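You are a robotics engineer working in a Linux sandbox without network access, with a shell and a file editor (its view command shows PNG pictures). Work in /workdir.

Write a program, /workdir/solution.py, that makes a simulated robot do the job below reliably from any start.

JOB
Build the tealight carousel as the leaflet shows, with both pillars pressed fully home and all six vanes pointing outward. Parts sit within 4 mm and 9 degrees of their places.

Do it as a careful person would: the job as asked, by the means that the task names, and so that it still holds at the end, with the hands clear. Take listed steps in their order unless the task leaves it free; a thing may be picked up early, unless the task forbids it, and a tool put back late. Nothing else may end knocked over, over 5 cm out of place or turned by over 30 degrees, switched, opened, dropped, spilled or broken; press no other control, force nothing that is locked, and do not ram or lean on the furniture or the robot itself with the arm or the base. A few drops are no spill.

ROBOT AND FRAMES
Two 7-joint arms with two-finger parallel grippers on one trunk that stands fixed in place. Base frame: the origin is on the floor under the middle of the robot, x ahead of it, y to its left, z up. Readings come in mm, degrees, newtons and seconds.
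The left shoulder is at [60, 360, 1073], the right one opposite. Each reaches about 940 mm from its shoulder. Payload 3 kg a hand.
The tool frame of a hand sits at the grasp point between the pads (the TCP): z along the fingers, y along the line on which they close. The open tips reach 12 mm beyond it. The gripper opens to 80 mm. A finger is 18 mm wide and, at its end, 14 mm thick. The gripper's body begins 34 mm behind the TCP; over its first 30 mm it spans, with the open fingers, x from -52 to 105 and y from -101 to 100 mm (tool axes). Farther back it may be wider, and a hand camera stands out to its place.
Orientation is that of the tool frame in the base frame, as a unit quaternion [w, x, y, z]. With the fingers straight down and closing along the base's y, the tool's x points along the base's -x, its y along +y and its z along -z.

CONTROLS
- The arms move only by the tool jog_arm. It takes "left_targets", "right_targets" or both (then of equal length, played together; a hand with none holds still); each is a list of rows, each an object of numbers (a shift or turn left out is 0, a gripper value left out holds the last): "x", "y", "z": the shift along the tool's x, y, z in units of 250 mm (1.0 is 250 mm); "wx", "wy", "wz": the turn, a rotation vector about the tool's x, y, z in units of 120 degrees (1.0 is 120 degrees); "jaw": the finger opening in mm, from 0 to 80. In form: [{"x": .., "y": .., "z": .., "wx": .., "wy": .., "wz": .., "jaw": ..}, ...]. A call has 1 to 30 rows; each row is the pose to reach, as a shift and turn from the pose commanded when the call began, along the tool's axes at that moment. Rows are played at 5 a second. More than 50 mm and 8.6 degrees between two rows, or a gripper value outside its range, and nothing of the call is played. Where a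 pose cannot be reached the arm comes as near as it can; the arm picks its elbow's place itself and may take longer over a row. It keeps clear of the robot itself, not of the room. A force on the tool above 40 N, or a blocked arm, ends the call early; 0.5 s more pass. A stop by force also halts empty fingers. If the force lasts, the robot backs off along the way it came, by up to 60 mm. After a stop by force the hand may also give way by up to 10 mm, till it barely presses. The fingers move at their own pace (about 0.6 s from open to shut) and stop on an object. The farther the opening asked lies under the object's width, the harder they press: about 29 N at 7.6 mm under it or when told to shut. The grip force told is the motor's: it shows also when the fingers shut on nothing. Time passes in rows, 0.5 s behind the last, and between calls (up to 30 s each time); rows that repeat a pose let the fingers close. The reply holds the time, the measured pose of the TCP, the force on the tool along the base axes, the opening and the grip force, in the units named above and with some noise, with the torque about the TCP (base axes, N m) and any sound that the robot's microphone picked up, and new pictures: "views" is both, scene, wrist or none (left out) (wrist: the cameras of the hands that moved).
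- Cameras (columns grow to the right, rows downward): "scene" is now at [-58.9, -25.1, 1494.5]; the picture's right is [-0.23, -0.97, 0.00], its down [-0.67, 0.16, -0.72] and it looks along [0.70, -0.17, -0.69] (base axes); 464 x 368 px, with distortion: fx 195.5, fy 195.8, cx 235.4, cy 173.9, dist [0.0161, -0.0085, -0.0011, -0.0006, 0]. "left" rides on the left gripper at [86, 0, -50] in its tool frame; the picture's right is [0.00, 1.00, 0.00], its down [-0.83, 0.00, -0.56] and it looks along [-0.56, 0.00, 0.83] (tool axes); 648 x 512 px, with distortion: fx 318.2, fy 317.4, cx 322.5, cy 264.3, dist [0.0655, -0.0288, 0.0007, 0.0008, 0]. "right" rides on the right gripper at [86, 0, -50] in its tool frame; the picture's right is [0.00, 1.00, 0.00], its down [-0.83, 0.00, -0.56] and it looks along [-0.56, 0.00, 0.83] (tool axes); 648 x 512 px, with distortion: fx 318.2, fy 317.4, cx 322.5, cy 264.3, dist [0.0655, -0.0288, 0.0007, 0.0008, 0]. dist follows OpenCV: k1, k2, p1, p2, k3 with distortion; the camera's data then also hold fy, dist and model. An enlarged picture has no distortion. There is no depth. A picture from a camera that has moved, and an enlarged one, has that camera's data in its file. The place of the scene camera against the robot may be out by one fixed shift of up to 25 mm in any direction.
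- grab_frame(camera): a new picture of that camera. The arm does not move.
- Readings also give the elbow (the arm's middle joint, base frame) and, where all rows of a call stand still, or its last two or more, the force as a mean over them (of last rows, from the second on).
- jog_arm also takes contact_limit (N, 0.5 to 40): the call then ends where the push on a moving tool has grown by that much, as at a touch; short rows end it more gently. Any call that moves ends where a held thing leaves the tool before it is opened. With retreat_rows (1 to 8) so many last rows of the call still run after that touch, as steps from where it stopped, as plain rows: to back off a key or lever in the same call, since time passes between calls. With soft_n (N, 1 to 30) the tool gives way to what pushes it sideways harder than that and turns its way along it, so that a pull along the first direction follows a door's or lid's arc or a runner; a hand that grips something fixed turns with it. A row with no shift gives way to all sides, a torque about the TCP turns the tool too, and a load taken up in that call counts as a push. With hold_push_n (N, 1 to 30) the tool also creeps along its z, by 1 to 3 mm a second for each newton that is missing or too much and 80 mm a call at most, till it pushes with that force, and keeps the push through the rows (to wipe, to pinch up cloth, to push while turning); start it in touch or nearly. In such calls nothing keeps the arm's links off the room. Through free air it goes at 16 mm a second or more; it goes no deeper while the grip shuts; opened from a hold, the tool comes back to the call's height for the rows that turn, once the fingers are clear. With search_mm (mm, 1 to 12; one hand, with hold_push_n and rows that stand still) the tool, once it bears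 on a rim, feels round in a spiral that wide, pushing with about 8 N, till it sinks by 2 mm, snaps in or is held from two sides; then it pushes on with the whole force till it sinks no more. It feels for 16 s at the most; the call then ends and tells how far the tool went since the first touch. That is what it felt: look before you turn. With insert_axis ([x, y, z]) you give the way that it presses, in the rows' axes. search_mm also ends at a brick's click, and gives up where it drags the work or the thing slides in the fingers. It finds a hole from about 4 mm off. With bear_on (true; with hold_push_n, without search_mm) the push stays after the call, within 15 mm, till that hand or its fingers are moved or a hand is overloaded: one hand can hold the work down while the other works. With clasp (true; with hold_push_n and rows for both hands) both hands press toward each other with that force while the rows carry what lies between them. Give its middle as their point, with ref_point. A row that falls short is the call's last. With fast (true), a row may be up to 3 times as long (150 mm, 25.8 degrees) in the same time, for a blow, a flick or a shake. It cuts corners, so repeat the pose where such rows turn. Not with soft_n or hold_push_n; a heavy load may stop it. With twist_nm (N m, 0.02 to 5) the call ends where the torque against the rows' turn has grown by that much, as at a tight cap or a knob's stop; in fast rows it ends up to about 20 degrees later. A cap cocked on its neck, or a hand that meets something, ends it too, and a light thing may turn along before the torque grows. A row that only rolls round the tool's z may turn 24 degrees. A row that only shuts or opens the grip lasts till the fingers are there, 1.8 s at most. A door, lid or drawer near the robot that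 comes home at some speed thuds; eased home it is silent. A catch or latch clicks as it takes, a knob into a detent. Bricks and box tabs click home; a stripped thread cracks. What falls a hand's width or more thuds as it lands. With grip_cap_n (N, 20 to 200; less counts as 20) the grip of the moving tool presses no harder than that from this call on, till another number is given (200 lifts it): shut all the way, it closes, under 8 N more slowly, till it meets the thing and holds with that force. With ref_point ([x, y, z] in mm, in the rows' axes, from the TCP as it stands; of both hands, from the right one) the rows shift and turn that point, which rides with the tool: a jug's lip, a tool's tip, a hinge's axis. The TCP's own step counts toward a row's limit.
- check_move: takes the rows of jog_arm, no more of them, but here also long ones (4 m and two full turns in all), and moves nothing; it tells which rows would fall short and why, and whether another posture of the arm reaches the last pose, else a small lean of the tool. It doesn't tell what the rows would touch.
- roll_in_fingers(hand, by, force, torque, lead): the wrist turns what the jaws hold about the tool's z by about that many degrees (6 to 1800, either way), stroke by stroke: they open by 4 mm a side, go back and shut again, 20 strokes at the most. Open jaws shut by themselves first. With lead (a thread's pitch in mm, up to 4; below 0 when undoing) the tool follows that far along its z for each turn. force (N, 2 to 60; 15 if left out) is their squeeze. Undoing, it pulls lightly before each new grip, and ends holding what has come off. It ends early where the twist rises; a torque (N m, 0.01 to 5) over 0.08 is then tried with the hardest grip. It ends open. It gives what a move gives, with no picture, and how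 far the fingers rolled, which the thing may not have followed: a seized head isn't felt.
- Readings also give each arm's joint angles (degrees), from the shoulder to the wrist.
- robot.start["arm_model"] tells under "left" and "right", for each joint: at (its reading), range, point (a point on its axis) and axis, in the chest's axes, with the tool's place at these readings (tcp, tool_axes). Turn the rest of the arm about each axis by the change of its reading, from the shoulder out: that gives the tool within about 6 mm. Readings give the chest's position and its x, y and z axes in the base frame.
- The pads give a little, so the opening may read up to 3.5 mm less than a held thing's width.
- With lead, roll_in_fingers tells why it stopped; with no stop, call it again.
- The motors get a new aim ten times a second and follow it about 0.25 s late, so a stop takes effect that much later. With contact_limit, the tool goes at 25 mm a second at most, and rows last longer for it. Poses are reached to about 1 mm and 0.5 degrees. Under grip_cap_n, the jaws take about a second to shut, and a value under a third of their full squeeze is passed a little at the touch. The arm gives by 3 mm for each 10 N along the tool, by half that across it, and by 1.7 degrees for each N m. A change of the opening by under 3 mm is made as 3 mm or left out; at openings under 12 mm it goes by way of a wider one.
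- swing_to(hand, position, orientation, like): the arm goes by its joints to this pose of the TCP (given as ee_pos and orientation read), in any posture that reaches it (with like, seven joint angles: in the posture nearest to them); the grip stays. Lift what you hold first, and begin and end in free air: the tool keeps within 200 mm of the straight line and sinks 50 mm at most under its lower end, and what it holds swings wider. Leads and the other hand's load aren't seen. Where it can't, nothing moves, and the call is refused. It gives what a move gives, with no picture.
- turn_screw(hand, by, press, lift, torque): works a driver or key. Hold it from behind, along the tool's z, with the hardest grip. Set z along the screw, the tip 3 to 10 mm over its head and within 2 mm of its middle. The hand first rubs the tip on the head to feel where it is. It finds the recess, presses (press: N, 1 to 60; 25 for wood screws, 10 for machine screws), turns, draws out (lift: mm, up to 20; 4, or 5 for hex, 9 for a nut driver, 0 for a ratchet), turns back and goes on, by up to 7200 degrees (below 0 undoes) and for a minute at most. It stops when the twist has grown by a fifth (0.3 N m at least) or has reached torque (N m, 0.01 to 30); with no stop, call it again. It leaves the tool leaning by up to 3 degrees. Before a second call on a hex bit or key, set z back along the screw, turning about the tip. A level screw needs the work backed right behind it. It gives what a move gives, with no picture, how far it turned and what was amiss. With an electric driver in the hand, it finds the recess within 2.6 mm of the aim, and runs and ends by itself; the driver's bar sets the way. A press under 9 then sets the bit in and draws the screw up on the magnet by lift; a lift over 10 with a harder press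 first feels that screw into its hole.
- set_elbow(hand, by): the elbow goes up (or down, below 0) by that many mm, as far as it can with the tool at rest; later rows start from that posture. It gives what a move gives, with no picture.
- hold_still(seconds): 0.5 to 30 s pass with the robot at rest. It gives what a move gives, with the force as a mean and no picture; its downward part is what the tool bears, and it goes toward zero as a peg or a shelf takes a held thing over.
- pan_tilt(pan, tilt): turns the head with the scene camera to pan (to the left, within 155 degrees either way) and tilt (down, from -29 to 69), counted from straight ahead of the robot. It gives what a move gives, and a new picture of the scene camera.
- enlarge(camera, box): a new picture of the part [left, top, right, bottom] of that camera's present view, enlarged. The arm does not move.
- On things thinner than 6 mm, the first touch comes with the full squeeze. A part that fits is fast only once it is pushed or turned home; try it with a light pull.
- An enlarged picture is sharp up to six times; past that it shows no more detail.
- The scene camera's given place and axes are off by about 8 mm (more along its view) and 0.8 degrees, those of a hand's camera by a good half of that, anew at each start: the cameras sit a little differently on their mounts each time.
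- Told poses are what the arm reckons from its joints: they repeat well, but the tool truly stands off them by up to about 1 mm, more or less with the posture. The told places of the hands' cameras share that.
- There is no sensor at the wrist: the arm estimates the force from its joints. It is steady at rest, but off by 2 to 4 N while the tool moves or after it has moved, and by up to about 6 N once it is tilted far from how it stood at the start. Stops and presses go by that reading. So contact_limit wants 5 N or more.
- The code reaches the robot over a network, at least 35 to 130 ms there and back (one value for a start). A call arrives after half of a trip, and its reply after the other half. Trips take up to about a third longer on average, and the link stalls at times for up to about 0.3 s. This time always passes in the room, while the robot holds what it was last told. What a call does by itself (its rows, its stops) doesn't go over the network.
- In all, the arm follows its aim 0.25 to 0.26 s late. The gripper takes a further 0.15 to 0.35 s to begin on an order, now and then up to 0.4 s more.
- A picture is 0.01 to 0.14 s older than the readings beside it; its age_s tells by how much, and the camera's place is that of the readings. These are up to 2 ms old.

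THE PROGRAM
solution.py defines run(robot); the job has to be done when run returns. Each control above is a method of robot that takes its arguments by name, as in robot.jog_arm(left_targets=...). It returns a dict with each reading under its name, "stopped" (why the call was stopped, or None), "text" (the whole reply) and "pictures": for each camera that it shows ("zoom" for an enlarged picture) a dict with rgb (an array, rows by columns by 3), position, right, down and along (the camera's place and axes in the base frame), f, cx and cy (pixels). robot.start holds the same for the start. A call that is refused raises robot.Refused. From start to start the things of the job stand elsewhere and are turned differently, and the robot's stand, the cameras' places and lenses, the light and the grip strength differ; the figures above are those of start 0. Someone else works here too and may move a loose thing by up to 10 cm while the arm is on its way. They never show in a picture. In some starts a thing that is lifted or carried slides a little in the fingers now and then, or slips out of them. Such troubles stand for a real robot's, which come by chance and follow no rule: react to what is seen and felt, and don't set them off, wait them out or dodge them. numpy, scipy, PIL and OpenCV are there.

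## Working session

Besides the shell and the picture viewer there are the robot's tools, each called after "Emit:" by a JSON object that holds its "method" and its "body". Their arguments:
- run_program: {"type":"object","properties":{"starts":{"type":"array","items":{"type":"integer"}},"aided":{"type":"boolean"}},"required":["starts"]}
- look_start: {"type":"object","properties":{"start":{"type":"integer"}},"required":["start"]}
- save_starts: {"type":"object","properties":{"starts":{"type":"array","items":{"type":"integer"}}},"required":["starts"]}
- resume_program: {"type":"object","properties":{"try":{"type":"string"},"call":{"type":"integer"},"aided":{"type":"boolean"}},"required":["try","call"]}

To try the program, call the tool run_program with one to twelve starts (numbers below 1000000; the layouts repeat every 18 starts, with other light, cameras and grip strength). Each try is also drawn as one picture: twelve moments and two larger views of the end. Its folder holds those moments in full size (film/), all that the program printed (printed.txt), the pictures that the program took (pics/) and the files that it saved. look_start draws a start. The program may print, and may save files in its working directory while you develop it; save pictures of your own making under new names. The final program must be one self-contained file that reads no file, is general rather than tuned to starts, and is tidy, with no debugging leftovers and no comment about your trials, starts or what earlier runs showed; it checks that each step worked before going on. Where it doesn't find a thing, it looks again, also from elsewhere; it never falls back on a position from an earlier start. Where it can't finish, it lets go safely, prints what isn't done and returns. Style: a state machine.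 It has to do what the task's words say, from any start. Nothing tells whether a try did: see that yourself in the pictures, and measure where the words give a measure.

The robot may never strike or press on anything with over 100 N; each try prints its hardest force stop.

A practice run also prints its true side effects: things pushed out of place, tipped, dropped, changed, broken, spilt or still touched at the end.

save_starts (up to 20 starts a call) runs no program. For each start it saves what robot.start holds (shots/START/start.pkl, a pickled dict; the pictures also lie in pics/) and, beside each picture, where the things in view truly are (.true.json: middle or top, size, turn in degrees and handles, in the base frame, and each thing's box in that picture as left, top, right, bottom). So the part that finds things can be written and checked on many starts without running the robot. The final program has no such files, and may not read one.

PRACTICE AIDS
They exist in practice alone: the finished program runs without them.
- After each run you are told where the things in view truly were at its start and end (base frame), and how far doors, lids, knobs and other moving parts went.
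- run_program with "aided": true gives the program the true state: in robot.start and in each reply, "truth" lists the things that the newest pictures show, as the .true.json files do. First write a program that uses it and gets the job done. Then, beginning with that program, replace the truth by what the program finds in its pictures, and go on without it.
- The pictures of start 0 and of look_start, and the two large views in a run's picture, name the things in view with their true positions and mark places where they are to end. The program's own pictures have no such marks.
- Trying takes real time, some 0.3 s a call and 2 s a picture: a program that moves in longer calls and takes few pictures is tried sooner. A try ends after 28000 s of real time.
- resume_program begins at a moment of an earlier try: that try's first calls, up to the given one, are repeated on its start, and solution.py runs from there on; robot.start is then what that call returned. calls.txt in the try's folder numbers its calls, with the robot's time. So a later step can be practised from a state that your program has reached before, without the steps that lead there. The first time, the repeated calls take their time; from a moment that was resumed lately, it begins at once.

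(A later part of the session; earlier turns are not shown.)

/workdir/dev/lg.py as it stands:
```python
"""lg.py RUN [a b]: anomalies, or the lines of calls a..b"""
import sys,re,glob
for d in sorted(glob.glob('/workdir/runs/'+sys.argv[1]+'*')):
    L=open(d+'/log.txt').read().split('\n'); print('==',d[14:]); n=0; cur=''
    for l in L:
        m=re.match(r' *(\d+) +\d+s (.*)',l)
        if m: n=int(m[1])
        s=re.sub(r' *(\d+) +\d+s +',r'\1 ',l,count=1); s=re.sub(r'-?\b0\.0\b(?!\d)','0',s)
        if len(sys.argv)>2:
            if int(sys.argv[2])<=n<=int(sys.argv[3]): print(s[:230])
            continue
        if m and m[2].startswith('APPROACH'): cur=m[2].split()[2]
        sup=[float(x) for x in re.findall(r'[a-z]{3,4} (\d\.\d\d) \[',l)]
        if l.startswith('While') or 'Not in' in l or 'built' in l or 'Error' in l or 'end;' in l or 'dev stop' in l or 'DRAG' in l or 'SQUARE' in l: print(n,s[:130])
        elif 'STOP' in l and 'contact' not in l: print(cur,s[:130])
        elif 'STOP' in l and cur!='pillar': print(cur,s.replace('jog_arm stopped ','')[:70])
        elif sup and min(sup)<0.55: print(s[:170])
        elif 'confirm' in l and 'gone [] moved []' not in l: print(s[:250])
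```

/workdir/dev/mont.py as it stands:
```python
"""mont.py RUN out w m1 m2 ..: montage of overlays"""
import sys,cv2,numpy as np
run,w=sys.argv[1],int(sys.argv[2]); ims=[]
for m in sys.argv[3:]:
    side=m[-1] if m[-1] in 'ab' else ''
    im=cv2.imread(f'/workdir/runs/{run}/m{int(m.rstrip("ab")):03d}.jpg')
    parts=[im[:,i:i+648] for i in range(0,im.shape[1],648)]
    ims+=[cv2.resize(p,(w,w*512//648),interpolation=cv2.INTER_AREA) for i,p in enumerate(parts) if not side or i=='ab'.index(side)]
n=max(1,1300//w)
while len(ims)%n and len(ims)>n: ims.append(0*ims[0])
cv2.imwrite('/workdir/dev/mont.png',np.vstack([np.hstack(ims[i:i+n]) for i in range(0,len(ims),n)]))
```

```bash
cd /workdir && python3 dev/lg.py 023_start5 30 190
```

```text
== 023_start5
32 search beam colour 0.05 edges 0.72 doubt 0.00 [593.6 -136.6 740.1] tilt 1
32 parts 19 seated 1 top 738.7 [794.2 24.7 738.7]
32 APPROACH left tealight cost 6.6 at [855.0 134.6 760.1] tilt 16 w 38.0 skew [-10.7 0 0] part tilt 1
36 m001 teal 0.91 [0.5 -0.3 0.1 4.5 0.8 0.8] drift 
41 m002 teal 0.82 [-0.3 0.4 -0.1 0.4 0.7 0] drift 
41 HAND_OVER left cost 9.7 opening 37.2
46 LEG right 8 apart 27 [11.9 36.3 3.3 69.2 -1.9 74.8 -72.8] [12.0 34.6 6.6 82.4 51.8 71.6 -65.8] off [-10.3 1.4 14.1 0.4 -8.2 -3.8 3.1] [0.3 -0.2 -0.4 -0.3 -0.1 0.3]
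49 sag right tool [-0.6 2.4 0 0 0 0] there [-0.5 2.5 0.1]
51 m003 teal 0.95 [0.1 0 0.1 -0.1 -0.1 -0.2] drift [0 0 -0.1]
57 m004 teal 0.95 [-1.0 -0.4 1.0 0.1 -0.1 -0.1] drift 
58 HAND_OVER right cost 5.8 opening 36.8
64 sag left tool [0.9 -0.7 -0.3 -0.1 0 0] there [0.9 -0.7 -0.2]
66 m005 teal 0.92 [0 0 0 0 0.1 0] drift [0 -0.2 -0.1]
72 m006 teal 0.64 [0.6 -0.1 0.4 0 -2.6 0] drift 
74 INSERT left cost 1.1 opening 36.8
80 sag left tool [-1.5 -0.1 -0.3 -0.2 -0.1 0.2] there [-1.4 -0.3 -0.3]
81 LEG right 10 apart 41 [14.5 -10.8 -23.1 131.5 -5.1 58.5 -5.4] [-9.1 28.6 3.2 118.5 81.5 52.1 -92.0] off [17.2 0.7 -18.7 -0.1 5.6 7.0 -0.6] [-0.1 -0.6 1.0 -0.3 -0.1 0.1]
84 sag right tool [-0.1 -1.2 0.9 -0.1 0.5 0] there [-1.0 -1.4 -0.2]
86 m007 base 0.83 [-0.4 0.6 0 0 0 0.1] | teal 0.93 [-0.6 -0.1 0 -0.2 0.8 0.1] misfit [0.7 29.6 0.6] drift [0 0.6 0]
90 m008 base 0.75 [0.4 -0.7 0.3 0 0 -0.1] | teal 0.94 [0.1 0 -0.1 -0.1 0.1 0.1] misfit [0.9 8.1 0] drift [-0.1 0.3 0.1]
94 m009 base 0.77 [-0.2 -0.1 -0.1 0 0 0] | teal 0.93 [-0.1 0 0 0 0 0] misfit [0.3 8.9 0] drift [-0.1 0.3 -0.1]
95 slide left off [0.5 0.3 1.0 0 -0.1 -0.3] F [0.2 -0.1 -1.1] [-1.5 -0.5 1.5]
100 m010 base 0.70 [0 0.3 0 0 0 0.1] | teal 0.97 [-0.2 0.1 -0.2 0.1 -0.3 -0.1] misfit [0.4 0 0.4] drift [-0.2 0.3 -0.1]
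100 APPROACH right tealight cost 2.4 at [851.4 -65.1 758.3] tilt 24 w 38.0 skew [-1.7 0 0] part tilt 1
109 m011 teal 0.88 [0 -0.8 0.5 0.3 0.4 -0.2] misfit [97.8 -24.1 1.1] drift 
114 m012 teal 0.91 [0.7 0.2 -1.4 0.3 1.5 0.1] misfit [97.2 17.8 1.1] drift 
114 INSERT right cost 1.1 opening 36.8
115 LEG right 6 apart 38 [15.4 68.2 7.4 58.5 -2.6 30.4 -194.2] [14.3 65.6 0.7 59.8 -16.8 34.4 -146.2] off [8.7 0.5 -13.7 0.9 18.1 -1.1 -7.7] [-0.6 0.5 0.2 -0.3 -0.2 -0.2]
118 sag right tool [0 0.5 -0.9 0.1 0.5 0.1] there [-0.4 0.6 -0.9]
121 sag left tool [-1.0 1.7 -1.0 -0.2 0.4 0.2] there [-1.3 1.4 -0.8]
123 m013 base 0.78 [0 0.1 0.1 0 0 0] | teal 0.85 [0 0 0.1 0.3 0.4 0.1] misfit [0.8 28.3 0.5] drift [0.1 0 0.1]
127 m014 base 0.72 [0 -0.3 0 0 0 0] | teal 0.86 [0.1 0 0 0.1 0.2 0.1] misfit [0.5 8.9 0.5] drift [0 -0.1 0.2]
128 STOP jog_arm stopped in row 6 (right hand): contact
128 slide right off [0.9 0.8 3.1 -0.2 -0.5 -0.4] F [3.7 1.4 1.1] [4.2 -1.4 1.9]
132 m015 base 0.72 [0.3 0.1 0 0 0 0] | teal 0.86 [0 0 0 0 -0.1 0] misfit [0.4 8.1 0.3] drift [0.2 -0.1 0.3]
133 slide right off [0.4 -0.3 2.9 0.3 0 -0.1] F [3.1 -0.4 1.3] [0.6 -1.4 6.2]
134 slide right off [-0.8 0.2 -2.7 -0.2 0 -0.1] F [0.6 -1.4 6.2] [2.7 2.6 0.6]
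137 m016 base 0.72 [0 0 0 0 0 0] | teal 0.84 [-0.1 0 0.1 0 -0.1 0] misfit [1.6 5.7 0.2] drift [0.2 -0.1 0.3]
141 m017 base 0.72 [0 -0.3 0 0 0 0] | teal 0.86 [0.2 0 -0.1 0 0.2 0] misfit [2.1 8.6 0.1] drift [0.1 -0.1 0.3]
142 STOP jog_arm stopped in row 6 (right hand): contact
142 slide right off [0.3 1.4 5.9 -0.3 -0.5 -0.1] F [2.3 1.3 0.9] [1.1 1.0 0.2]
146 m018 base 0.72 [0 -0.1 0 0 0 0] | teal 0.86 [0 0 0 0.1 0.1 0] misfit [1.7 8.2 0.1] drift [0.1 -0.1 0.3]
147 STOP jog_arm stopped in row 6 (right hand): the force on the tool passed its limit at 40 N (the readings are from after the
147 slide right off [0.5 -0.5 3.2 -0.1 -0.1 0] F [2.2 0.5 1.9] [3.7 -0.6 1.6]
151 m019 base 0.77 [0 0.6 0 0 0 0.1] | teal 0.86 [0 0 0 0 -0.1 0] misfit [2.2 8.3 0.2] drift [0.1 -0.1 0.3]
152 STOP jog_arm stopped in row 5 (right hand): contact
152 slide right off [0.2 -0.3 6.8 -0.1 -0.1 -0.3] F [1.1 0.2 1.3] [-0.4 0.9 2.5]
156 m020 base 0.72 [0 0 0 0 0 0] | teal 0.85 [0 0 0 -0.1 0.2 0] misfit [2.0 8.4 0.1] drift [0.1 -0.1 0.3]
157 slide right off [1.3 0.4 2.9 0.6 -0.3 -0.2] F [2.7 0.4 0.9] [4.2 0.2 4.3]
158 slide right off [-1.6 -0.6 -3.2 -0.2 0.4 0.3] F [4.2 0.2 4.3] [1.9 0.5 1.2]
161 m021 base 0.74 [-0.8 -1.7 0 0 0 -0.8] | teal 0.84 [0 0 0 0 -0.2 0] misfit [1.5 5.2 0.7] drift [0.1 -0.1 0.2]
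165 m022 base 0.74 [-0.3 -0.2 0 0 0 -0.1] | teal 0.84 [0 0 0 0 -0.1 0] misfit [4.0 8.5 0.2] drift [-0.1 -0.1 0.2]
166 STOP jog_arm stopped in row 6 (right hand): contact
166 slide right off [0.9 1.0 6.9 -0.3 -0.6 -0.2] F [3.4 0.2 1.6] [3.0 1.1 2.2]
170 m023 base 0.73 [0.3 0 0 0 0 0.1] | teal 0.87 [0.1 0 -0.1 0 0.7 0] misfit [3.7 8.2 0.7] drift [0.1 0 0.2]
171 STOP jog_arm stopped in row 5 (right hand): contact
171 slide right off [1.0 -0.7 7.3 0.2 -0.4 0.3] F [3.8 1.0 2.1] [1.5 -1.3 2.3]
172 slide right off [-1.3 0.4 0.1 -0.3 0.2 -0.3] F [1.5 -1.3 2.3] [2.2 -0.9 -0.6]
175 m024 base 0.78 [-0.1 0.1 0 0 0 -0.1] | teal 0.84 [-0.1 0 0 -0.1 -0.3 0] misfit [3.0 8.5 0.7] drift [0 -0.1 0.3]
179 m025 base 0.78 [0 0 0 0 0 0] | teal 0.85 [0 0 0 0 0 0] misfit [4.7 8.4 0.3] drift [0 -0.1 0.2]
180 STOP jog_arm stopped in row 5 (right hand): contact
180 slide right off [1.3 0 7.2 0.2 -0.5 0.3] F [3.7 0.6 0.9] [3.0 0.8 0.7]
184 m026 base 0.75 [0.3 0 0 0 0 0] | teal 0.86 [0.1 0 -0.1 0 0.4 0] misfit [4.2 8.5 0.3] drift [0.2 0 0.2]
185 STOP jog_arm stopped in row 5 (right hand): contact
185 slide right off [0.1 0.1 7.1 -0.2 -0.3 0] F [4.0 -0.4 1.1] [2.2 -1.6 2.7]
186 slide right off [-1.4 0.1 -0.2 0.1 0 0.2] F [2.2 -1.6 2.7] [2.7 1.6 0.9]
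While in state 'insert': the tealight won't go in.
186 RECOVER 
188 m027 teal 0.96 [0.1 -0.1 0 -0.1 -0.4 0] misfit [1.2 29.4 0.6] drift 
188 SURVEY 
```

```bash
cd /workdir && python3 dev/mont.py 023_start5 1296 14 15 && cat src/f_cell.py
```

```text
# ---------------------------------------------------------------------------------------------------------------------
# The robot at its bench: readings, moves and pictures
# ---------------------------------------------------------------------------------------------------------------------

CAMERA_PLACE = np.array([86.0, 0, -50])
DOWNWARD = frame(-X, Y, -Z)
TRAVEL_GAP = 14.0


class Mishap(Exception):
    """A step didn't work out. The state machine takes stock and tries anew."""


class NoWay(Mishap):
    """A move couldn't be begun."""


def camera_turn(picture):
    return frame(picture["right"], picture["down"], picture["along"])


class Hand:
    """A gripper with its arm and its camera. The sag is how the tool stands off its told pose in the present posture."""

    def __init__(self, name, start):
        self.name = name
        self.arm = Arm(start["arm_model"][name], frame(*start["chest axes"], start["chest position"]))
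        self.side = np.sign(self.arm.points[0, 1])
        self.lens = {key: value for key, value in start["pictures"][name].items() if key != "rgb"}
        self.frame_size = np.array(start["pictures"][name]["rgb"].shape[1::-1])
        self.mount = inverse(self.arm.tool) @ camera_turn(self.lens)
        self.mount[:3, 3] = CAMERA_PLACE
        self.mount_error, self.sag, self.cast = HERE, HERE, np.zeros(2)
        self.load, self.grip_width = None, 0.0
        self.read(start)

    def read(self, reply):
        w, x, y, z = reply[f"{self.name}_orientation"]
        self.reckon(frame(*Rotation.from_quat([x, y, z, w]).as_matrix().T, reply[f"{self.name}_ee_pos"]), self.sag)
        self.posture, self.force = np.array(reply[f"{self.name}_joint angles"]), np.array(reply[f"{self.name}_ft_force"])
        self.opening = reply[f"{self.name}_width"]

    def reckon(self, told, sag):
        self.told, self.sag, self.tool = told, sag, sag @ told
        if self.load:
            self.load.pose = self.tool @ inverse(self.grip)

    def take(self, load):
        """Notes that the hand holds the load where that now is."""
        self.load, self.grip_width, load.grip = load, self.opening, inverse(load.pose) @ self.tool

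    def drop(self):
        self.load.grip = self.load = None

    @property
    def grip(self):
        return self.load.grip

    @property
    def camera(self):
        return self.tool @ self.mount @ self.mount_error

    def bodies(self, camera=True):
        return [Body(hand_shape(round(self.opening), camera), self.tool)] + self.arm.bodies(self.posture)

    def solids(self, postures, openings=None):
        """The arm, the hand and, unless openings are given, the present load, in each posture."""
        tools = self.arm.forward(postures)
        groups = [hand_solids(tools, self.opening if openings is None else openings), self.arm.solids(postures)]
        if self.load and openings is None:
            groups.append(self.load.shape.solids.at(tools @ inverse(self.grip)))
        return joined(groups)

    def window(self, points):
        """The box of the camera's picture that holds the points."""
        local = carry(inverse(self.camera), points)
        plane = np.clip(local[:, :2] / np.maximum(local[:, 2:], 10), -1.1, 1.1)
        plane *= 1 + np.polyval([self.lens["dist"][1], self.lens["dist"][0], 0], np.square(plane).sum(1))[:, None]
        pixels = np.clip(plane * self.lens["f"] + (self.lens["cx"], self.lens["cy"]), 0, self.frame_size)
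        size = self.frame_size * np.clip(((np.ptp(pixels, axis=0) + 16) / self.frame_size).max(), 1 / 6, 1)
        low = np.clip((pixels.min(0) + pixels.max(0) - size) / 2, 0, self.frame_size - size)
        return np.concatenate([low, low + size]).astype(int).tolist()


def effort(a, b):
    return length((a - b) * (2, 2, 1.5, 1.5, 0.8, 0.8, 0.5))


def legs(arm, start, end):
    """The line between two postures, cut into legs of rows that a jog can take."""
    tools = arm.forward(np.linspace(start, end, 41))
    steps = step_between(tools[:-1], tools[1:])
    count = int(40 * max(length(steps[:, :3]).max() / 42, length(steps[:, 3:]).max() / 7.5, effort(start, end) / 1000)) + 1
    rows = np.linspace(start, end, count + 1)[1:]
    return np.array_split(rows, count // 14 + 1) if effort(start, end) > 0.3 else []


def way_stations(arm, ends, count):
    """Postures that may lie on a way between the two ends: above or beside either, or high up between them."""
    near, between = np.repeat(ends, count, 0), ends[0] + RANDOM.uniform(0, 1, (count, 1)) * (ends[1] - ends[0])
    rises = np.tile(np.linspace(40, 280, count), 2)[:, None]
    above = (shift(rises * RANDOM.uniform((-0.4, -0.2, 1), (0, 0.2, 1), (2 * count, 3))
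                   - np.outer(RANDOM.choice([0, 0, 70], 2 * count), X)) @ arm.forward(near)
             @ shift(np.outer(RANDOM.choice([0, 0, 60], 2 * count), -Z)))
    beside = nudged(arm.forward(near), RANDOM.uniform(-1, 1, (2 * count, 6)) * (80, 110, 40, 12, 12, 12)
                    + (-50, 0, 40, 0, 0, 0))
    high = arm.forward(between)
    high[:, :3, 3] = origin(high) * Y + RANDOM.uniform((480, -150, 950), (700, 150, 1200), (count, 3))
    postures, reached = arm.solve(np.concatenate([above, beside, high]), np.concatenate([near, near, between]))
    return postures[reached]


class Cell:
    """The robot, and what it knows of the things around it."""

    def __init__(self, robot):
        self.robot = robot
        self.left, self.right = self.hands = Hand("left", robot.start), Hand("right", robot.start)
        self.fixtures, self.parts, self.top, self.settled = [], [], None, False

    def other(self, hand):
        return self.left if hand is self.right else self.right

    def scene(self, *but):
        return [body for body in self.fixtures + self.parts if body not in but]

    def at_rest(self, *but):
        """What stands or lies on the bench."""
        return self.scene(self.left.load, self.right.load, *but)

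    def stands_in_hole(self, part):
        bearers = [body.solids for body in self.at_rest(part) if body.shape in (RACKS, BASE, HUB)]
        return clearances(part.shape.solids.at(part.pose[None]), joined(bearers)).min() < -3

    def gap(self, hand):
        """How far the hand and its load are from the things at rest and from the other hand."""
        movers = joined([body.solids for body in hand.bodies()[:1] + [hand.load] if body]).at(HERE[None])
        other = self.other(hand)
        return clearances(movers, joined([body.solids for body in self.at_rest()] + [other.solids(other.posture)])).min()

    def call(self, control, **arguments):
        try:
            reply = getattr(self.robot, control)(**arguments)
        except self.robot.Refused as refusal:
            raise NoWay(f"{control} was refused: {refusal}") from None
        self.settled = control == "hold_still"
        for hand in self.hands:
            hand.read(reply)
        for hand in self.hands:
            slipped_out = f"({hand.name} hand): the held thing left" in (reply["stopped"] or "")
            if hand.load and (slipped_out or hand.opening < 0.6 < hand.grip_width - 0.4):
                self.parts.remove(hand.load)
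                hand.drop()
                raise Mishap(f"the {hand.name} hand has lost its load")
        return reply

    def settle(self):
        if not self.settled:
            self.call("hold_still", seconds=0.5)

    def set_jaws(self, hand, opening):
        for _ in range(2):
            self.call("jog_arm", **{f"{hand.name}_targets": [{"jaw": float(opening)}] * 4})
            if hand.opening > opening - 1.5 and (opening == 0 or hand.opening < opening + 3.5):
                break

    def slide(self, hand, goal, stride=20.0, **guards):
        """Moves the tool straight to the goal, by the stride in each row. Returns why it stopped short, if it did."""
        step = step_between(hand.tool, goal)
        count = min(int(max(length(step[:3]) / stride, length(step[3:]) / 7)) + 1, 29)
        return self.jog(hand, nudged(hand.tool, np.outer([*range(1, count + 1), count], step / count)), **guards)

    def jog(self, hand, tools, **guards):
        rows = step_between(HERE, inverse(hand.tool) @ tools) / np.repeat([250, 120], 3)
        rows = [dict(zip(("x", "y", "z", "wx", "wy", "wz"), row)) for row in rows.tolist()]
        return self.call("jog_arm", **{f"{hand.name}_targets": rows}, **guards)["stopped"]

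    def press_down(self, hand, force, pull, rows):
        """Bears down with the force for so many rows, while the tool is shifted sideways by the pull."""
        tools = shift(np.outer(np.linspace(0, 1, rows), pull)) @ hand.tool
        return self.jog(hand, tools, hold_push_n=force, insert_axis=(-Z @ hand.tool[:3, :3]).tolist())

    def slide_freely(self, hand, goal, stride=20.0, **guards):
        stopped = self.slide(hand, goal, stride, **guards)
        if length(step_between(hand.tool, goal)) > (2.5 if stopped else 6):
            raise Mishap(f"the {hand.name} hand was held up: {stopped}")

    def clear_posture(self, hand, tool):
        """A posture with the tool at this pose, or above it where that is too near to things; None if there is none."""
        postures, usable = hand.arm.solve(shift(np.outer((0, 50, 100, 160, 220), Z)) @ tool)
        for body in self.at_rest():
            usable &= clearances(hand.solids(postures), body.solids, 25.0).min(1) >= 25
        return postures[usable.argmax()] if usable.any() else None

    def park(self, hand):
        posture = self.clear_posture(hand, shift((610 if hand.load else 540, hand.side * 440, 1060)) @ DOWNWARD)
        if posture is not None:
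            self.follow(hand, self.way(hand, posture))

    def travel(self, hand, posture, *further):
        """Brings the arm into the posture. The other one, if empty, makes room for that and for the further postures."""
        other = self.other(hand)
        gap = clearances(hand.solids(np.array([posture, *further])), other.solids(other.posture), 30.0).min()
        if gap < 25 and not other.load:
            self.park(other)
        elif gap < 0:
            raise NoWay(f"the {other.name} hand is in the way")
        try:
            way = self.way(hand, posture)
        except NoWay:
            if other.load:
                raise
            self.park(other)
            way = self.way(hand, posture)
        self.follow(hand, way)

    def try_travel(self, hand, posture):
        try:
            self.travel(hand, posture)
        except NoWay:
            return False
        return True

    def follow(self, hand, way):
        """Jogs the tool along the legs of the way. A swing may take any detour, so it only mends the arm's posture."""
        for leg in way:
            hand.reckon(hand.told, HERE)
            tools = hand.arm.forward(leg)
            stopped = self.jog(hand, tools)
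            if not stopped and hand.arm.apart(hand.posture, leg[-1]) > 25:
                stopped = self.swing(hand, leg[-1])
            if stopped or length(step_between(tools[-1], hand.tool)) > 8:
                raise Mishap(f"the {hand.name} arm was held up: {stopped}")

    def swing(self, hand, posture):
        tool = hand.arm.forward(posture)
        orientation = np.roll(Rotation.from_matrix(tool[:3, :3]).as_quat(), 1)
        with contextlib.suppress(NoWay):
            return self.call("swing_to", hand=hand.name, position=origin(tool).tolist(), orientation=orientation.tolist(),
                             like=posture.tolist())["stopped"]

    def way(self, hand, goal):
        """The legs of a short way to the goal that keeps the travel gap, or what gap its ends have."""
        arm, other = hand.arm, self.other(hand)
        others = joined([body.solids for body in self.at_rest()] + [other.solids(other.posture)])
        ends = np.array([arm.solve(hand.told[None], hand.posture[None])[0][0], goal])
        needed = clearances(hand.solids(ends), others, TRAVEL_GAP).min(0) - 1.5
        front = min(carry(self.fixtures[1].pose, BENCH.corners)[:, 0].min() + 30 if hand.load else 0,
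                    origin(arm.forward(ends))[:, 0].min() - 5)

        def clear(postures):
            over_bench = origin(arm.forward(postures))[:, 0] > front
            return over_bench & (clearances(hand.solids(postures), others, TRAVEL_GAP) >= needed).all(1)

        def passable(a, b):
            return clear(np.linspace(a, b, int(effort(a, b) / 2.5) + 3)).all()

        if passable(*ends):
            return legs(arm, *ends)
        for count in (6, 10, 16, 24):
            stops = way_stations(arm, ends, count)
            stops = np.concatenate([ends, stops[clear(stops)]])
            i, j = np.triu_indices(len(stops), 1)
            for share in (0.5, 0.2, 0.8):
                hopeful = clear(stops[i] + share * (stops[j] - stops[i]))
                i, j = i[hopeful], j[hopeful]
            costs = np.zeros((len(stops), len(stops)))
            costs[i, j] = costs[j, i] = effort(stops[i], stops[j]) + 12
            for _ in range(60):
                onward = csgraph.dijkstra(costs, indices=1, return_predecessors=True)[1]
                path = [0]
                while onward[path[-1]] >= 0:
                    path.append(onward[path[-1]])
                blocked = [(i, j) for i, j in itertools.pairwise(path) if not passable(stops[i], stops[j])]
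                if not blocked:
                    break
                for i, j in blocked:
                    costs[i, j] = costs[j, i] = 0
            if len(path) > 1 and not blocked:
                return [leg for i, j in itertools.pairwise(path) for leg in legs(arm, stops[i], stops[j])]
        raise NoWay(f"no free way for the {hand.name} arm")

    def look(self, hand, points=None):
        """A picture from the hand's camera, enlarged to these points if any are given."""
        self.settle()
        box_ = [0, 0, *hand.frame_size.tolist()] if points is None else hand.window(points)
        picture = self.robot.enlarge(camera=hand.name, box=box_)["pictures"]["zoom"]
        # The picture's axes tell the tool's orientation more finely than the readings do.
        hand.reckon(frame(*hand.mount[:3, :3] @ camera_turn(picture)[:3, :3].T, origin(hand.told)), hand.sag)
        return View(picture, hand.camera, hand.name, hand.cast, hand.bodies(False)[:1] + self.other(hand).bodies())
```

View /workdir/dev/mont.png

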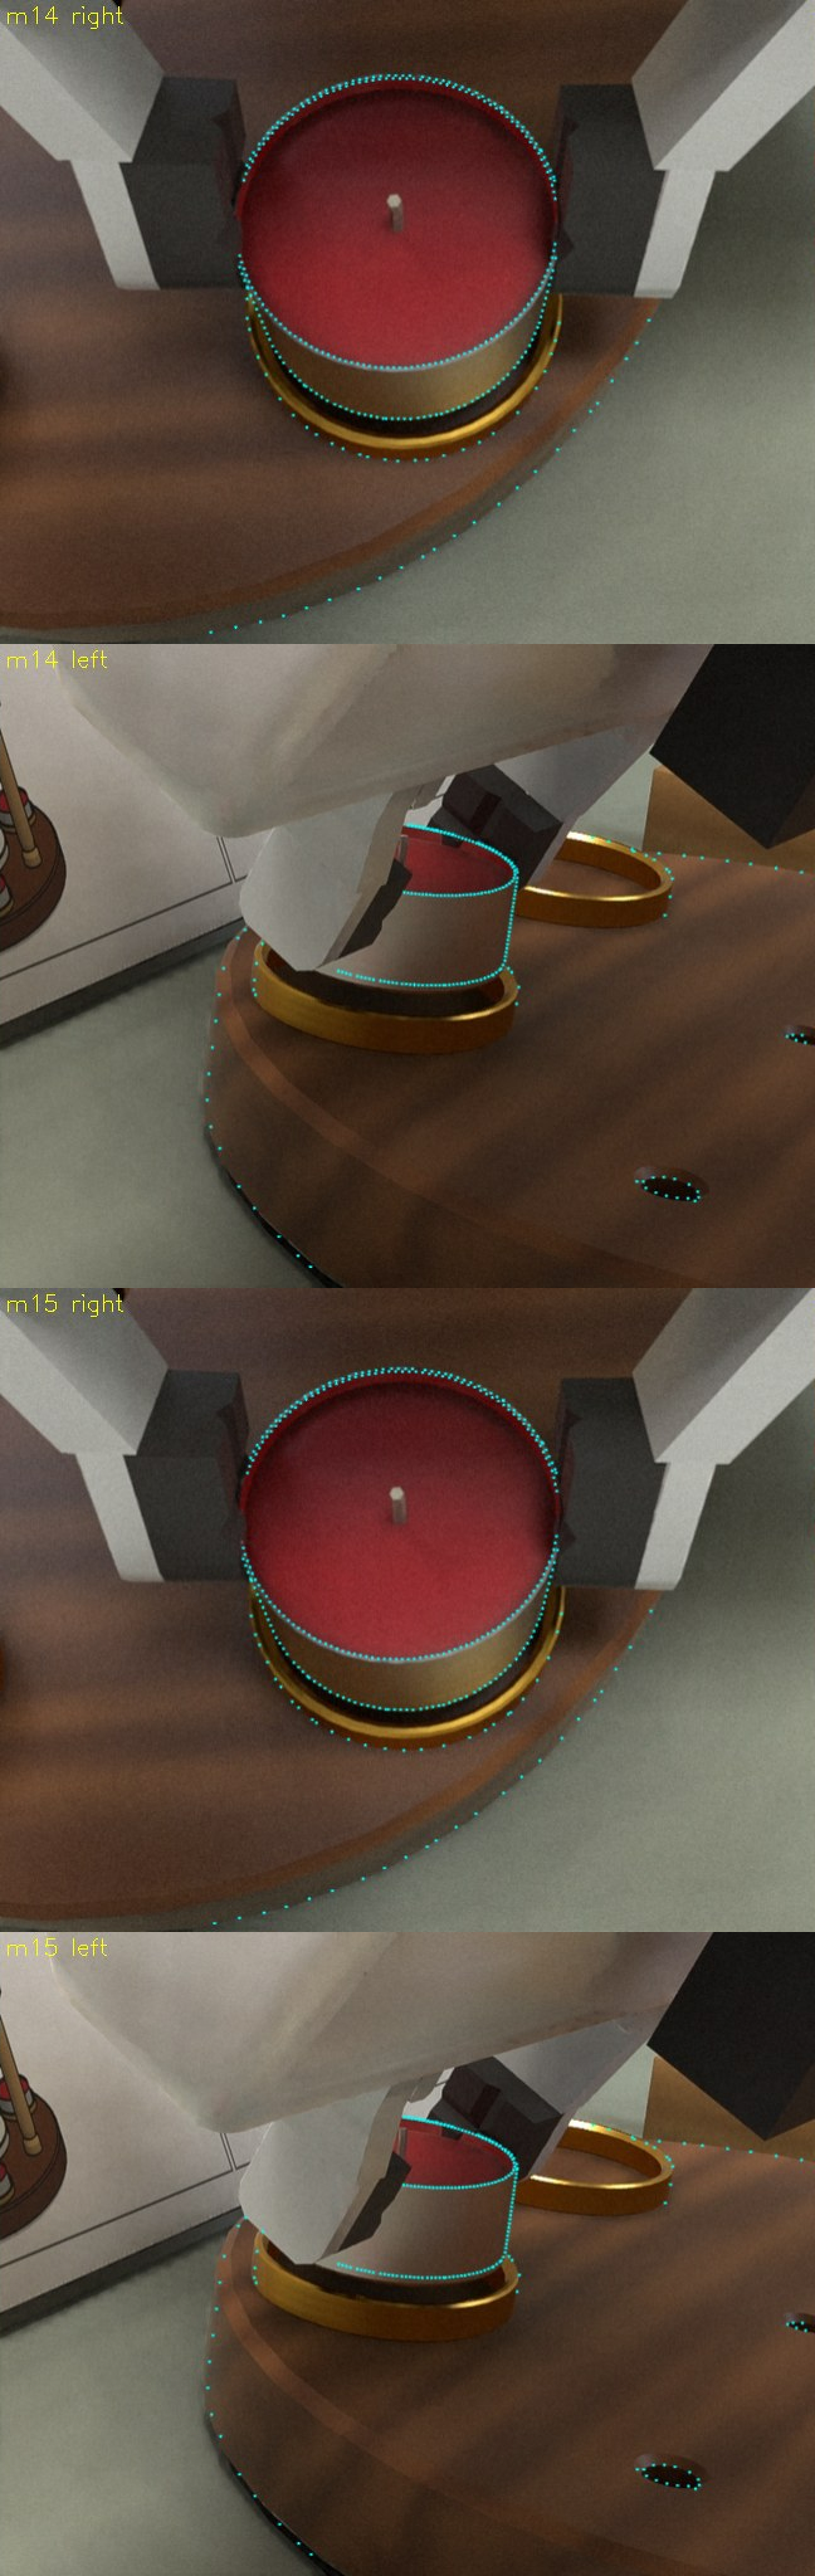

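```bash
cd /workdir && cat src/b_parts.py
```

```text
# ---------------------------------------------------------------------------------------------------------------------
# Models of the parts, of the bench and of the hands
# ---------------------------------------------------------------------------------------------------------------------


class Mark:
    """A closed outline on a face of a lump: the mouth of a chamfered hole, or a patch of colour."""

    def __init__(self, loop, colour, chamfer=0.0, up=1):
        self.colour, self.corners, self.centre = colour, loop, loop.mean(0)
        edges = np.stack([loop, np.roll(loop, -1, 0)], axis=1)
        normal = np.tile(up * Z, (len(loop), 1))
        self.edges, self.must_face, self.must_not_face = edges, normal, -normal
        if chamfer:
            inward = unit(self.centre - edges.mean(1))
            width = length(self.centre - edges.mean(1)).mean()
            mouth = self.centre + (edges - self.centre) * (1 + chamfer / width)
            self.edges = np.concatenate([edges - chamfer * up * Z, mouth])
            self.must_face = np.concatenate([inward + normal, normal])
            self.must_not_face = np.concatenate([-normal, inward + normal])


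def hole(radius, z, centre=(0, 0), chamfer=1.0, up=1):
    return Mark(circle(radius, z, centre, 24), "shade", chamfer, up)


def square_hole(side, pose, chamfer=1.0):
    corners = np.array([(1, 1, 0), (-1, 1, 0), (-1, -1, 0), (1, -1, 0)]) * side / 2
    return Mark(carry(pose, corners), "shade", chamfer)


class Shape:
    """A kind of thing. It is the same after a turn about its z by 360 / symmetry degrees; 0 stands for round.

    usual and fallen list which of its directions may point up while it lies on a level top; racked lists the poses
    that it may have in the racks.
    """

    def __init__(self, name, lumps, marks=(), symmetry=1, usual=(Z,), fallen=(), racked=()):
        self.name, self.lumps, self.marks, self.symmetry, self.racked = name, lumps, marks, symmetry, racked
        self.pieces = [lump for lump in lumps if lump.colour] + list(marks)
        self.colours = np.array([piece.colour for piece in self.pieces])
        self.corners = np.concatenate([lump.corners for lump in lumps])
        self.centre = (self.corners.min(0) + self.corners.max(0)) / 2
        self.radius = length(self.corners - self.centre).max()
        self.solids = joined([lump.solids for lump in lumps])
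        self.usual = [self.grounded(levelled(up)) for up in usual]
        self.fallen = [self.grounded(levelled(up)) for up in fallen]

    def grounded(self, poses):
        return shift(np.multiply.outer(-carry(poses, self.corners)[..., 2].min(-1), Z)) @ poses

    def dots(self):
        """Points spread over the coloured surfaces, by colour."""
        found = {}
        for piece in self.pieces:
            if isinstance(piece, Lump):
                points = piece.skin(self.radius / 14)
                points = points - 0.5 * unit(points - piece.centre)
            else:
                points = piece.centre + np.concatenate([(piece.corners - piece.centre) * k for k in (0.95, 0.5)])
            if piece.colour not in ("shade", "metal"):
                found.setdefault(piece.colour, []).append(points)
        found = {colour: RANDOM.permutation(np.concatenate(points)) for colour, points in found.items()}
        weights = {colour: len(points) ** 0.5 for colour, points in found.items()}
        return {colour: found[colour][:int(64 * w / sum(weights.values()))] for colour, w in weights.items()}


class Body:
    """A thing at a pose. Once built in it knows its seat; while it is held, grip is the tool's pose in its frame."""

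    def __init__(self, shape, pose):
        self.shape, self.pose, self.seat, self.grip = shape, pose, None, None

    @property
    def pivot(self):
        """The frame in which it is apt to shift and turn."""
        return shift(origin(self.pose)) if self.grip is None else self.pose @ self.grip

    @property
    def riders(self):
        """The parts that are built directly on it."""
        return [seat.part for seat in self.seat.children if seat.part] if self.seat else []

    @property
    def markers(self):
        """The riders that show how it is turned."""
        return [rider for rider in self.riders if rider.shape in (TREE, VANE)]

    def move_to(self, pose, but=()):
        """Moves it together with what is built on it."""
        for rider in self.riders:
            if rider not in but:
                rider.move_to(pose @ inverse(self.pose) @ rider.pose, but)
        self.pose = pose

    @property
    def may_be_brushed(self):
        return self.seat is None and self.shape in (TEALIGHT, BEAM, HUB, VANE)

    @property
    def centre(self):
        return carry(self.pose, self.shape.centre)[0]

    @property
    def solids(self):
        return self.shape.solids.at(self.pose)


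def tipped(*degrees):
    return [about(Y, a)[:3, 2] for a in degrees]


RACK_TOP = 23.8
BASE_TOP, RING_HEIGHT = 24.3, 5.5
RINGS = [(x, y) for x in (-40.0, 40.0) for y in (-61.0, 61.0)]
PILLAR_X = 72.0
BASE = Shape(
    "base",
    [lathe([(98, 1), (99.7, 3.8), (99.7, BASE_TOP - 2), (97.4, BASE_TOP)], "walnut", corners=48)]
    + [lathe([(21.7, BASE_TOP), (21.7, BASE_TOP + RING_HEIGHT)], "brass", ring) for ring in RINGS],
    [hole(3, BASE_TOP, (0, 0), 1.5)] + [hole(4.05, BASE_TOP, (x, 0), 1.5) for x in (-PILLAR_X, PILLAR_X)],
    symmetry=2)

CUP_TOP = 14.5
TEALIGHT = Shape(
    "tealight",
    [lathe([(19, 0), (19, CUP_TOP)], "metal"), lathe([(0.7, CUP_TOP), (0.7, 16)], corners=8)],
    [Mark(circle(18.6, CUP_TOP), "red")],
    symmetry=0, fallen=tipped(180, 90))

DISC_TOP, TREE_X, SPINDLE_TOP = 32.5, 30.0, 210.0
TURNTABLE = Shape(
    "turntable",
    [lathe([(43, DISC_TOP - 9), (44, DISC_TOP - 8), (44, DISC_TOP - 1), (43, DISC_TOP)], "white", corners=48),
     lathe([(7, DISC_TOP), (7, 117.7), (3.6, 127)], "wood"),
     lathe([(2.8, 127), (2.8, SPINDLE_TOP - 2.3), (1.5, SPINDLE_TOP)], "brass", corners=16),
     lathe([(1.5, 0), (2.8, 2), (2.8, DISC_TOP - 9)], "brass", corners=16)],
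    [hole(9, DISC_TOP, (x, 0), 0.8) for x in (-TREE_X, TREE_X)],
    symmetry=2, usual=tipped(0, 29.3), fallen=tipped(103))

TREE = Shape(
    "tree",
    [lathe([(13.4, 13.3), (13.4, 23), (8.4, 31)], "green"),
     lathe([(10.5, 31), (10.5, 37.3), (5.6, 46)], "green"),
     lathe([(7.4, 46), (0.3, 63.3)], "green"),
     lathe([(7.8, 0), (8.6, 0.8), (8.6, 13.3)], "walnut")],
    symmetry=0, fallen=tipped(101, 68))

PILLAR_HEIGHT = 128.0
PILLAR = Shape(
    "pillar",
    [lathe([(6.9, 11), (8, 18), (8, 110), (7, 117)], "wood"),
     lathe([(9.5, 0), (9.5, 7.8), (7.7, 11)], "wood"),
     lathe([(7.4, 117), (9.5, 120.3), (9.5, PILLAR_HEIGHT)], "wood"),
     lathe([(3, PILLAR_HEIGHT), (3, 149), (1.7, 150.3)], "wood", corners=16),
     lathe([(2.6, -17.8), (4, -16.4), (4, 0)], "wood", corners=16)],
    symmetry=0, usual=(), fallen=tipped(90), racked=[shift((x, 0, RACK_TOP)) for x in range(-105, 106, 15)])

BEAM_TOP = 10.0
BEAM = Shape(
    "beam",
    [box((-86, 86), (-11, 11), (0, BEAM_TOP), "walnut", bevel=0.9)],
    [hole(3.3, z, (x, 0), 1.8, up) for x in (-PILLAR_X, 0, PILLAR_X) for z, up in ((BEAM_TOP, 1), (0, -1))],
    symmetry=2, fallen=[Y])

FINIAL = Shape("finial", [lathe([(9, 0), (9, 12.9), (8, 18), (3, 26)], "red")], symmetry=0, fallen=tipped(95))

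HUB_TOP = 16.0
VANE_SEATS = about(Z, np.arange(0, 360, 60.0)) @ shift((22, 0, HUB_TOP))
HUB = Shape(
    "hub",
    [lathe([(28, 0), (29, 1), (29, HUB_TOP - 1), (28, HUB_TOP)], "red", corners=48),
     lathe([(8, HUB_TOP), (8, 34), (4, 40)], "red")],
    [square_hole(5.2, seat) for seat in VANE_SEATS],
    symmetry=6, fallen=tipped(135))

BLADE = shift((0, 0, 6.25)) @ about(X, 28.0)
BLADE_EDGE = [(30.5, 10.3), (82.5, 18.6), (87.2, 16.5), (89.7, 12.2)]
VANE = Shape(
    "vane",
    [Lump(np.array([(x, s * y, z) for x, y in BLADE_EDGE for s in (-1, 1) for z in (-0.9, 0.9)]), "wood", BLADE),
     box((-3.7, 31.7), (-3.4, 3.4), (0, 12.6), "wood"),
     box((-2.35, 2.35), (-2.35, 2.35), (-13, 0), "wood")],
    usual=[(0.14, -0.99, 0.1), (-0.19, -0.46, 0.87), (-0.12, 0.47, -0.88)],
    fallen=[(0, 0.73, -0.69), (0, -0.88, 0.47)],
    racked=[shift((x, -385, RACK_TOP)) @ about(Z, yaw) @ about(Y, 3.5)
            for x in range(-175, 86, 13) for yaw in (-90.0, 90.0)])

# What stands fixed on the bench and around it, counted from the middle of the pillar rack's underside.
RACKS = Shape("racks", [
    box((-124.6, 124.6), (-17.6, 17.6), (0, RACK_TOP), "wood"),
    box((-194, 104), (-396.3, -373.7), (0, RACK_TOP), "wood"),
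    box((-120.2, 105.2), (163.1, 206.9), (0, 33), "wood")])
BENCH = Shape("bench", [box((-250, 500), (-622, 1200), (-40, 0))])
LEAFLET = shift((143, 0, 0)) @ about(Y, 30.0)
SURROUNDINGS = Shape("surroundings", [
    box((-900, 500), (-700, -622), (-700, 900)),
    box((-1200, -405), (-700, -562), (335, 420)),
    box((330, 500), (-700, 1200), (0, 900)),
    box((0, 40), (-432, -10), (0, 330), pose=LEAFLET),
    box((0, 40), (189, 620), (0, 400), pose=LEAFLET),
    *(lathe([(radius, 33), (radius, top)], centre=(x, 185), corners=12)
      for x, radius, top in ((-100, 8, 58), (-42, 13, 81), (16, 12, 89), (77, 16.5, 127))),
    box((-85, 125), (255, 1200), (0, 110)),
    box((-205, -115), (250, 1200), (0, 35))])

PAD_TIP = 12.0
PALM = [box((-20, 20), (-101, 101), (-105, -34)),
        box((-53, -20), (-16, 16), (-78, -44)),
        lathe([(44, -270), (44, -105)], corners=16),
        box((-25, 25), (-92, 60), (-150, -105))]
CAMERA_MOUNT = [box((73, 107), (-14, 14), (-78, -45)),
                box((-35, 35), (-8, 8), (-7, 7), pose=shift((50, 0, -82)) @ about(Y, -24.0))]


def finger(side, opening):
    pose = about(Z, 90.0 - 90 * side) @ shift((0, opening / 2, 0))
    return [box((-9.2, 9.2), (-PAD_TIP, 5.5), (0, 14), pose=pose @ about(X, -90.0), rounding=4.5),
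            box((-10, 10), (-4, 4), (-11, 11), pose=pose @ shift((0, 16, -14)) @ about(X, 30.0)),
            box((-10.5, 10.5), (9, 26), (-34, -22), pose=pose)]


@functools.cache
def hand_shape(opening, camera=True):
    return Shape("hand", finger(1, opening) + finger(-1, opening) + PALM + CAMERA_MOUNT * camera)


def hand_solids(tools, openings):
    """The solids of a hand at each tool pose. The first is one pad, the fourth the other."""
    shut = hand_shape(0).solids
    sides = np.array([1, 1, 1, -1, -1, -1] + [0] * len(PALM + CAMERA_MOUNT))
    spread = shift(np.multiply.outer(openings, sides)[..., None] * Y / 2)
    return shut._replace(poses=tools[..., None, :, :] @ spread @ shut.poses)


PAD_EDGE = [(9.2, -5), (9.2, 5.6), (8.1, 10.1), (5.6, PAD_TIP)]
OPEN_PADS = Shape("pads", [
    Lump(np.array([(s * x, y, z) for x, z in PAD_EDGE for s in (-1, 1) for y in (40, 48.9)]), "black", about(Z, side))
    for side in (0.0, 180.0)])
```

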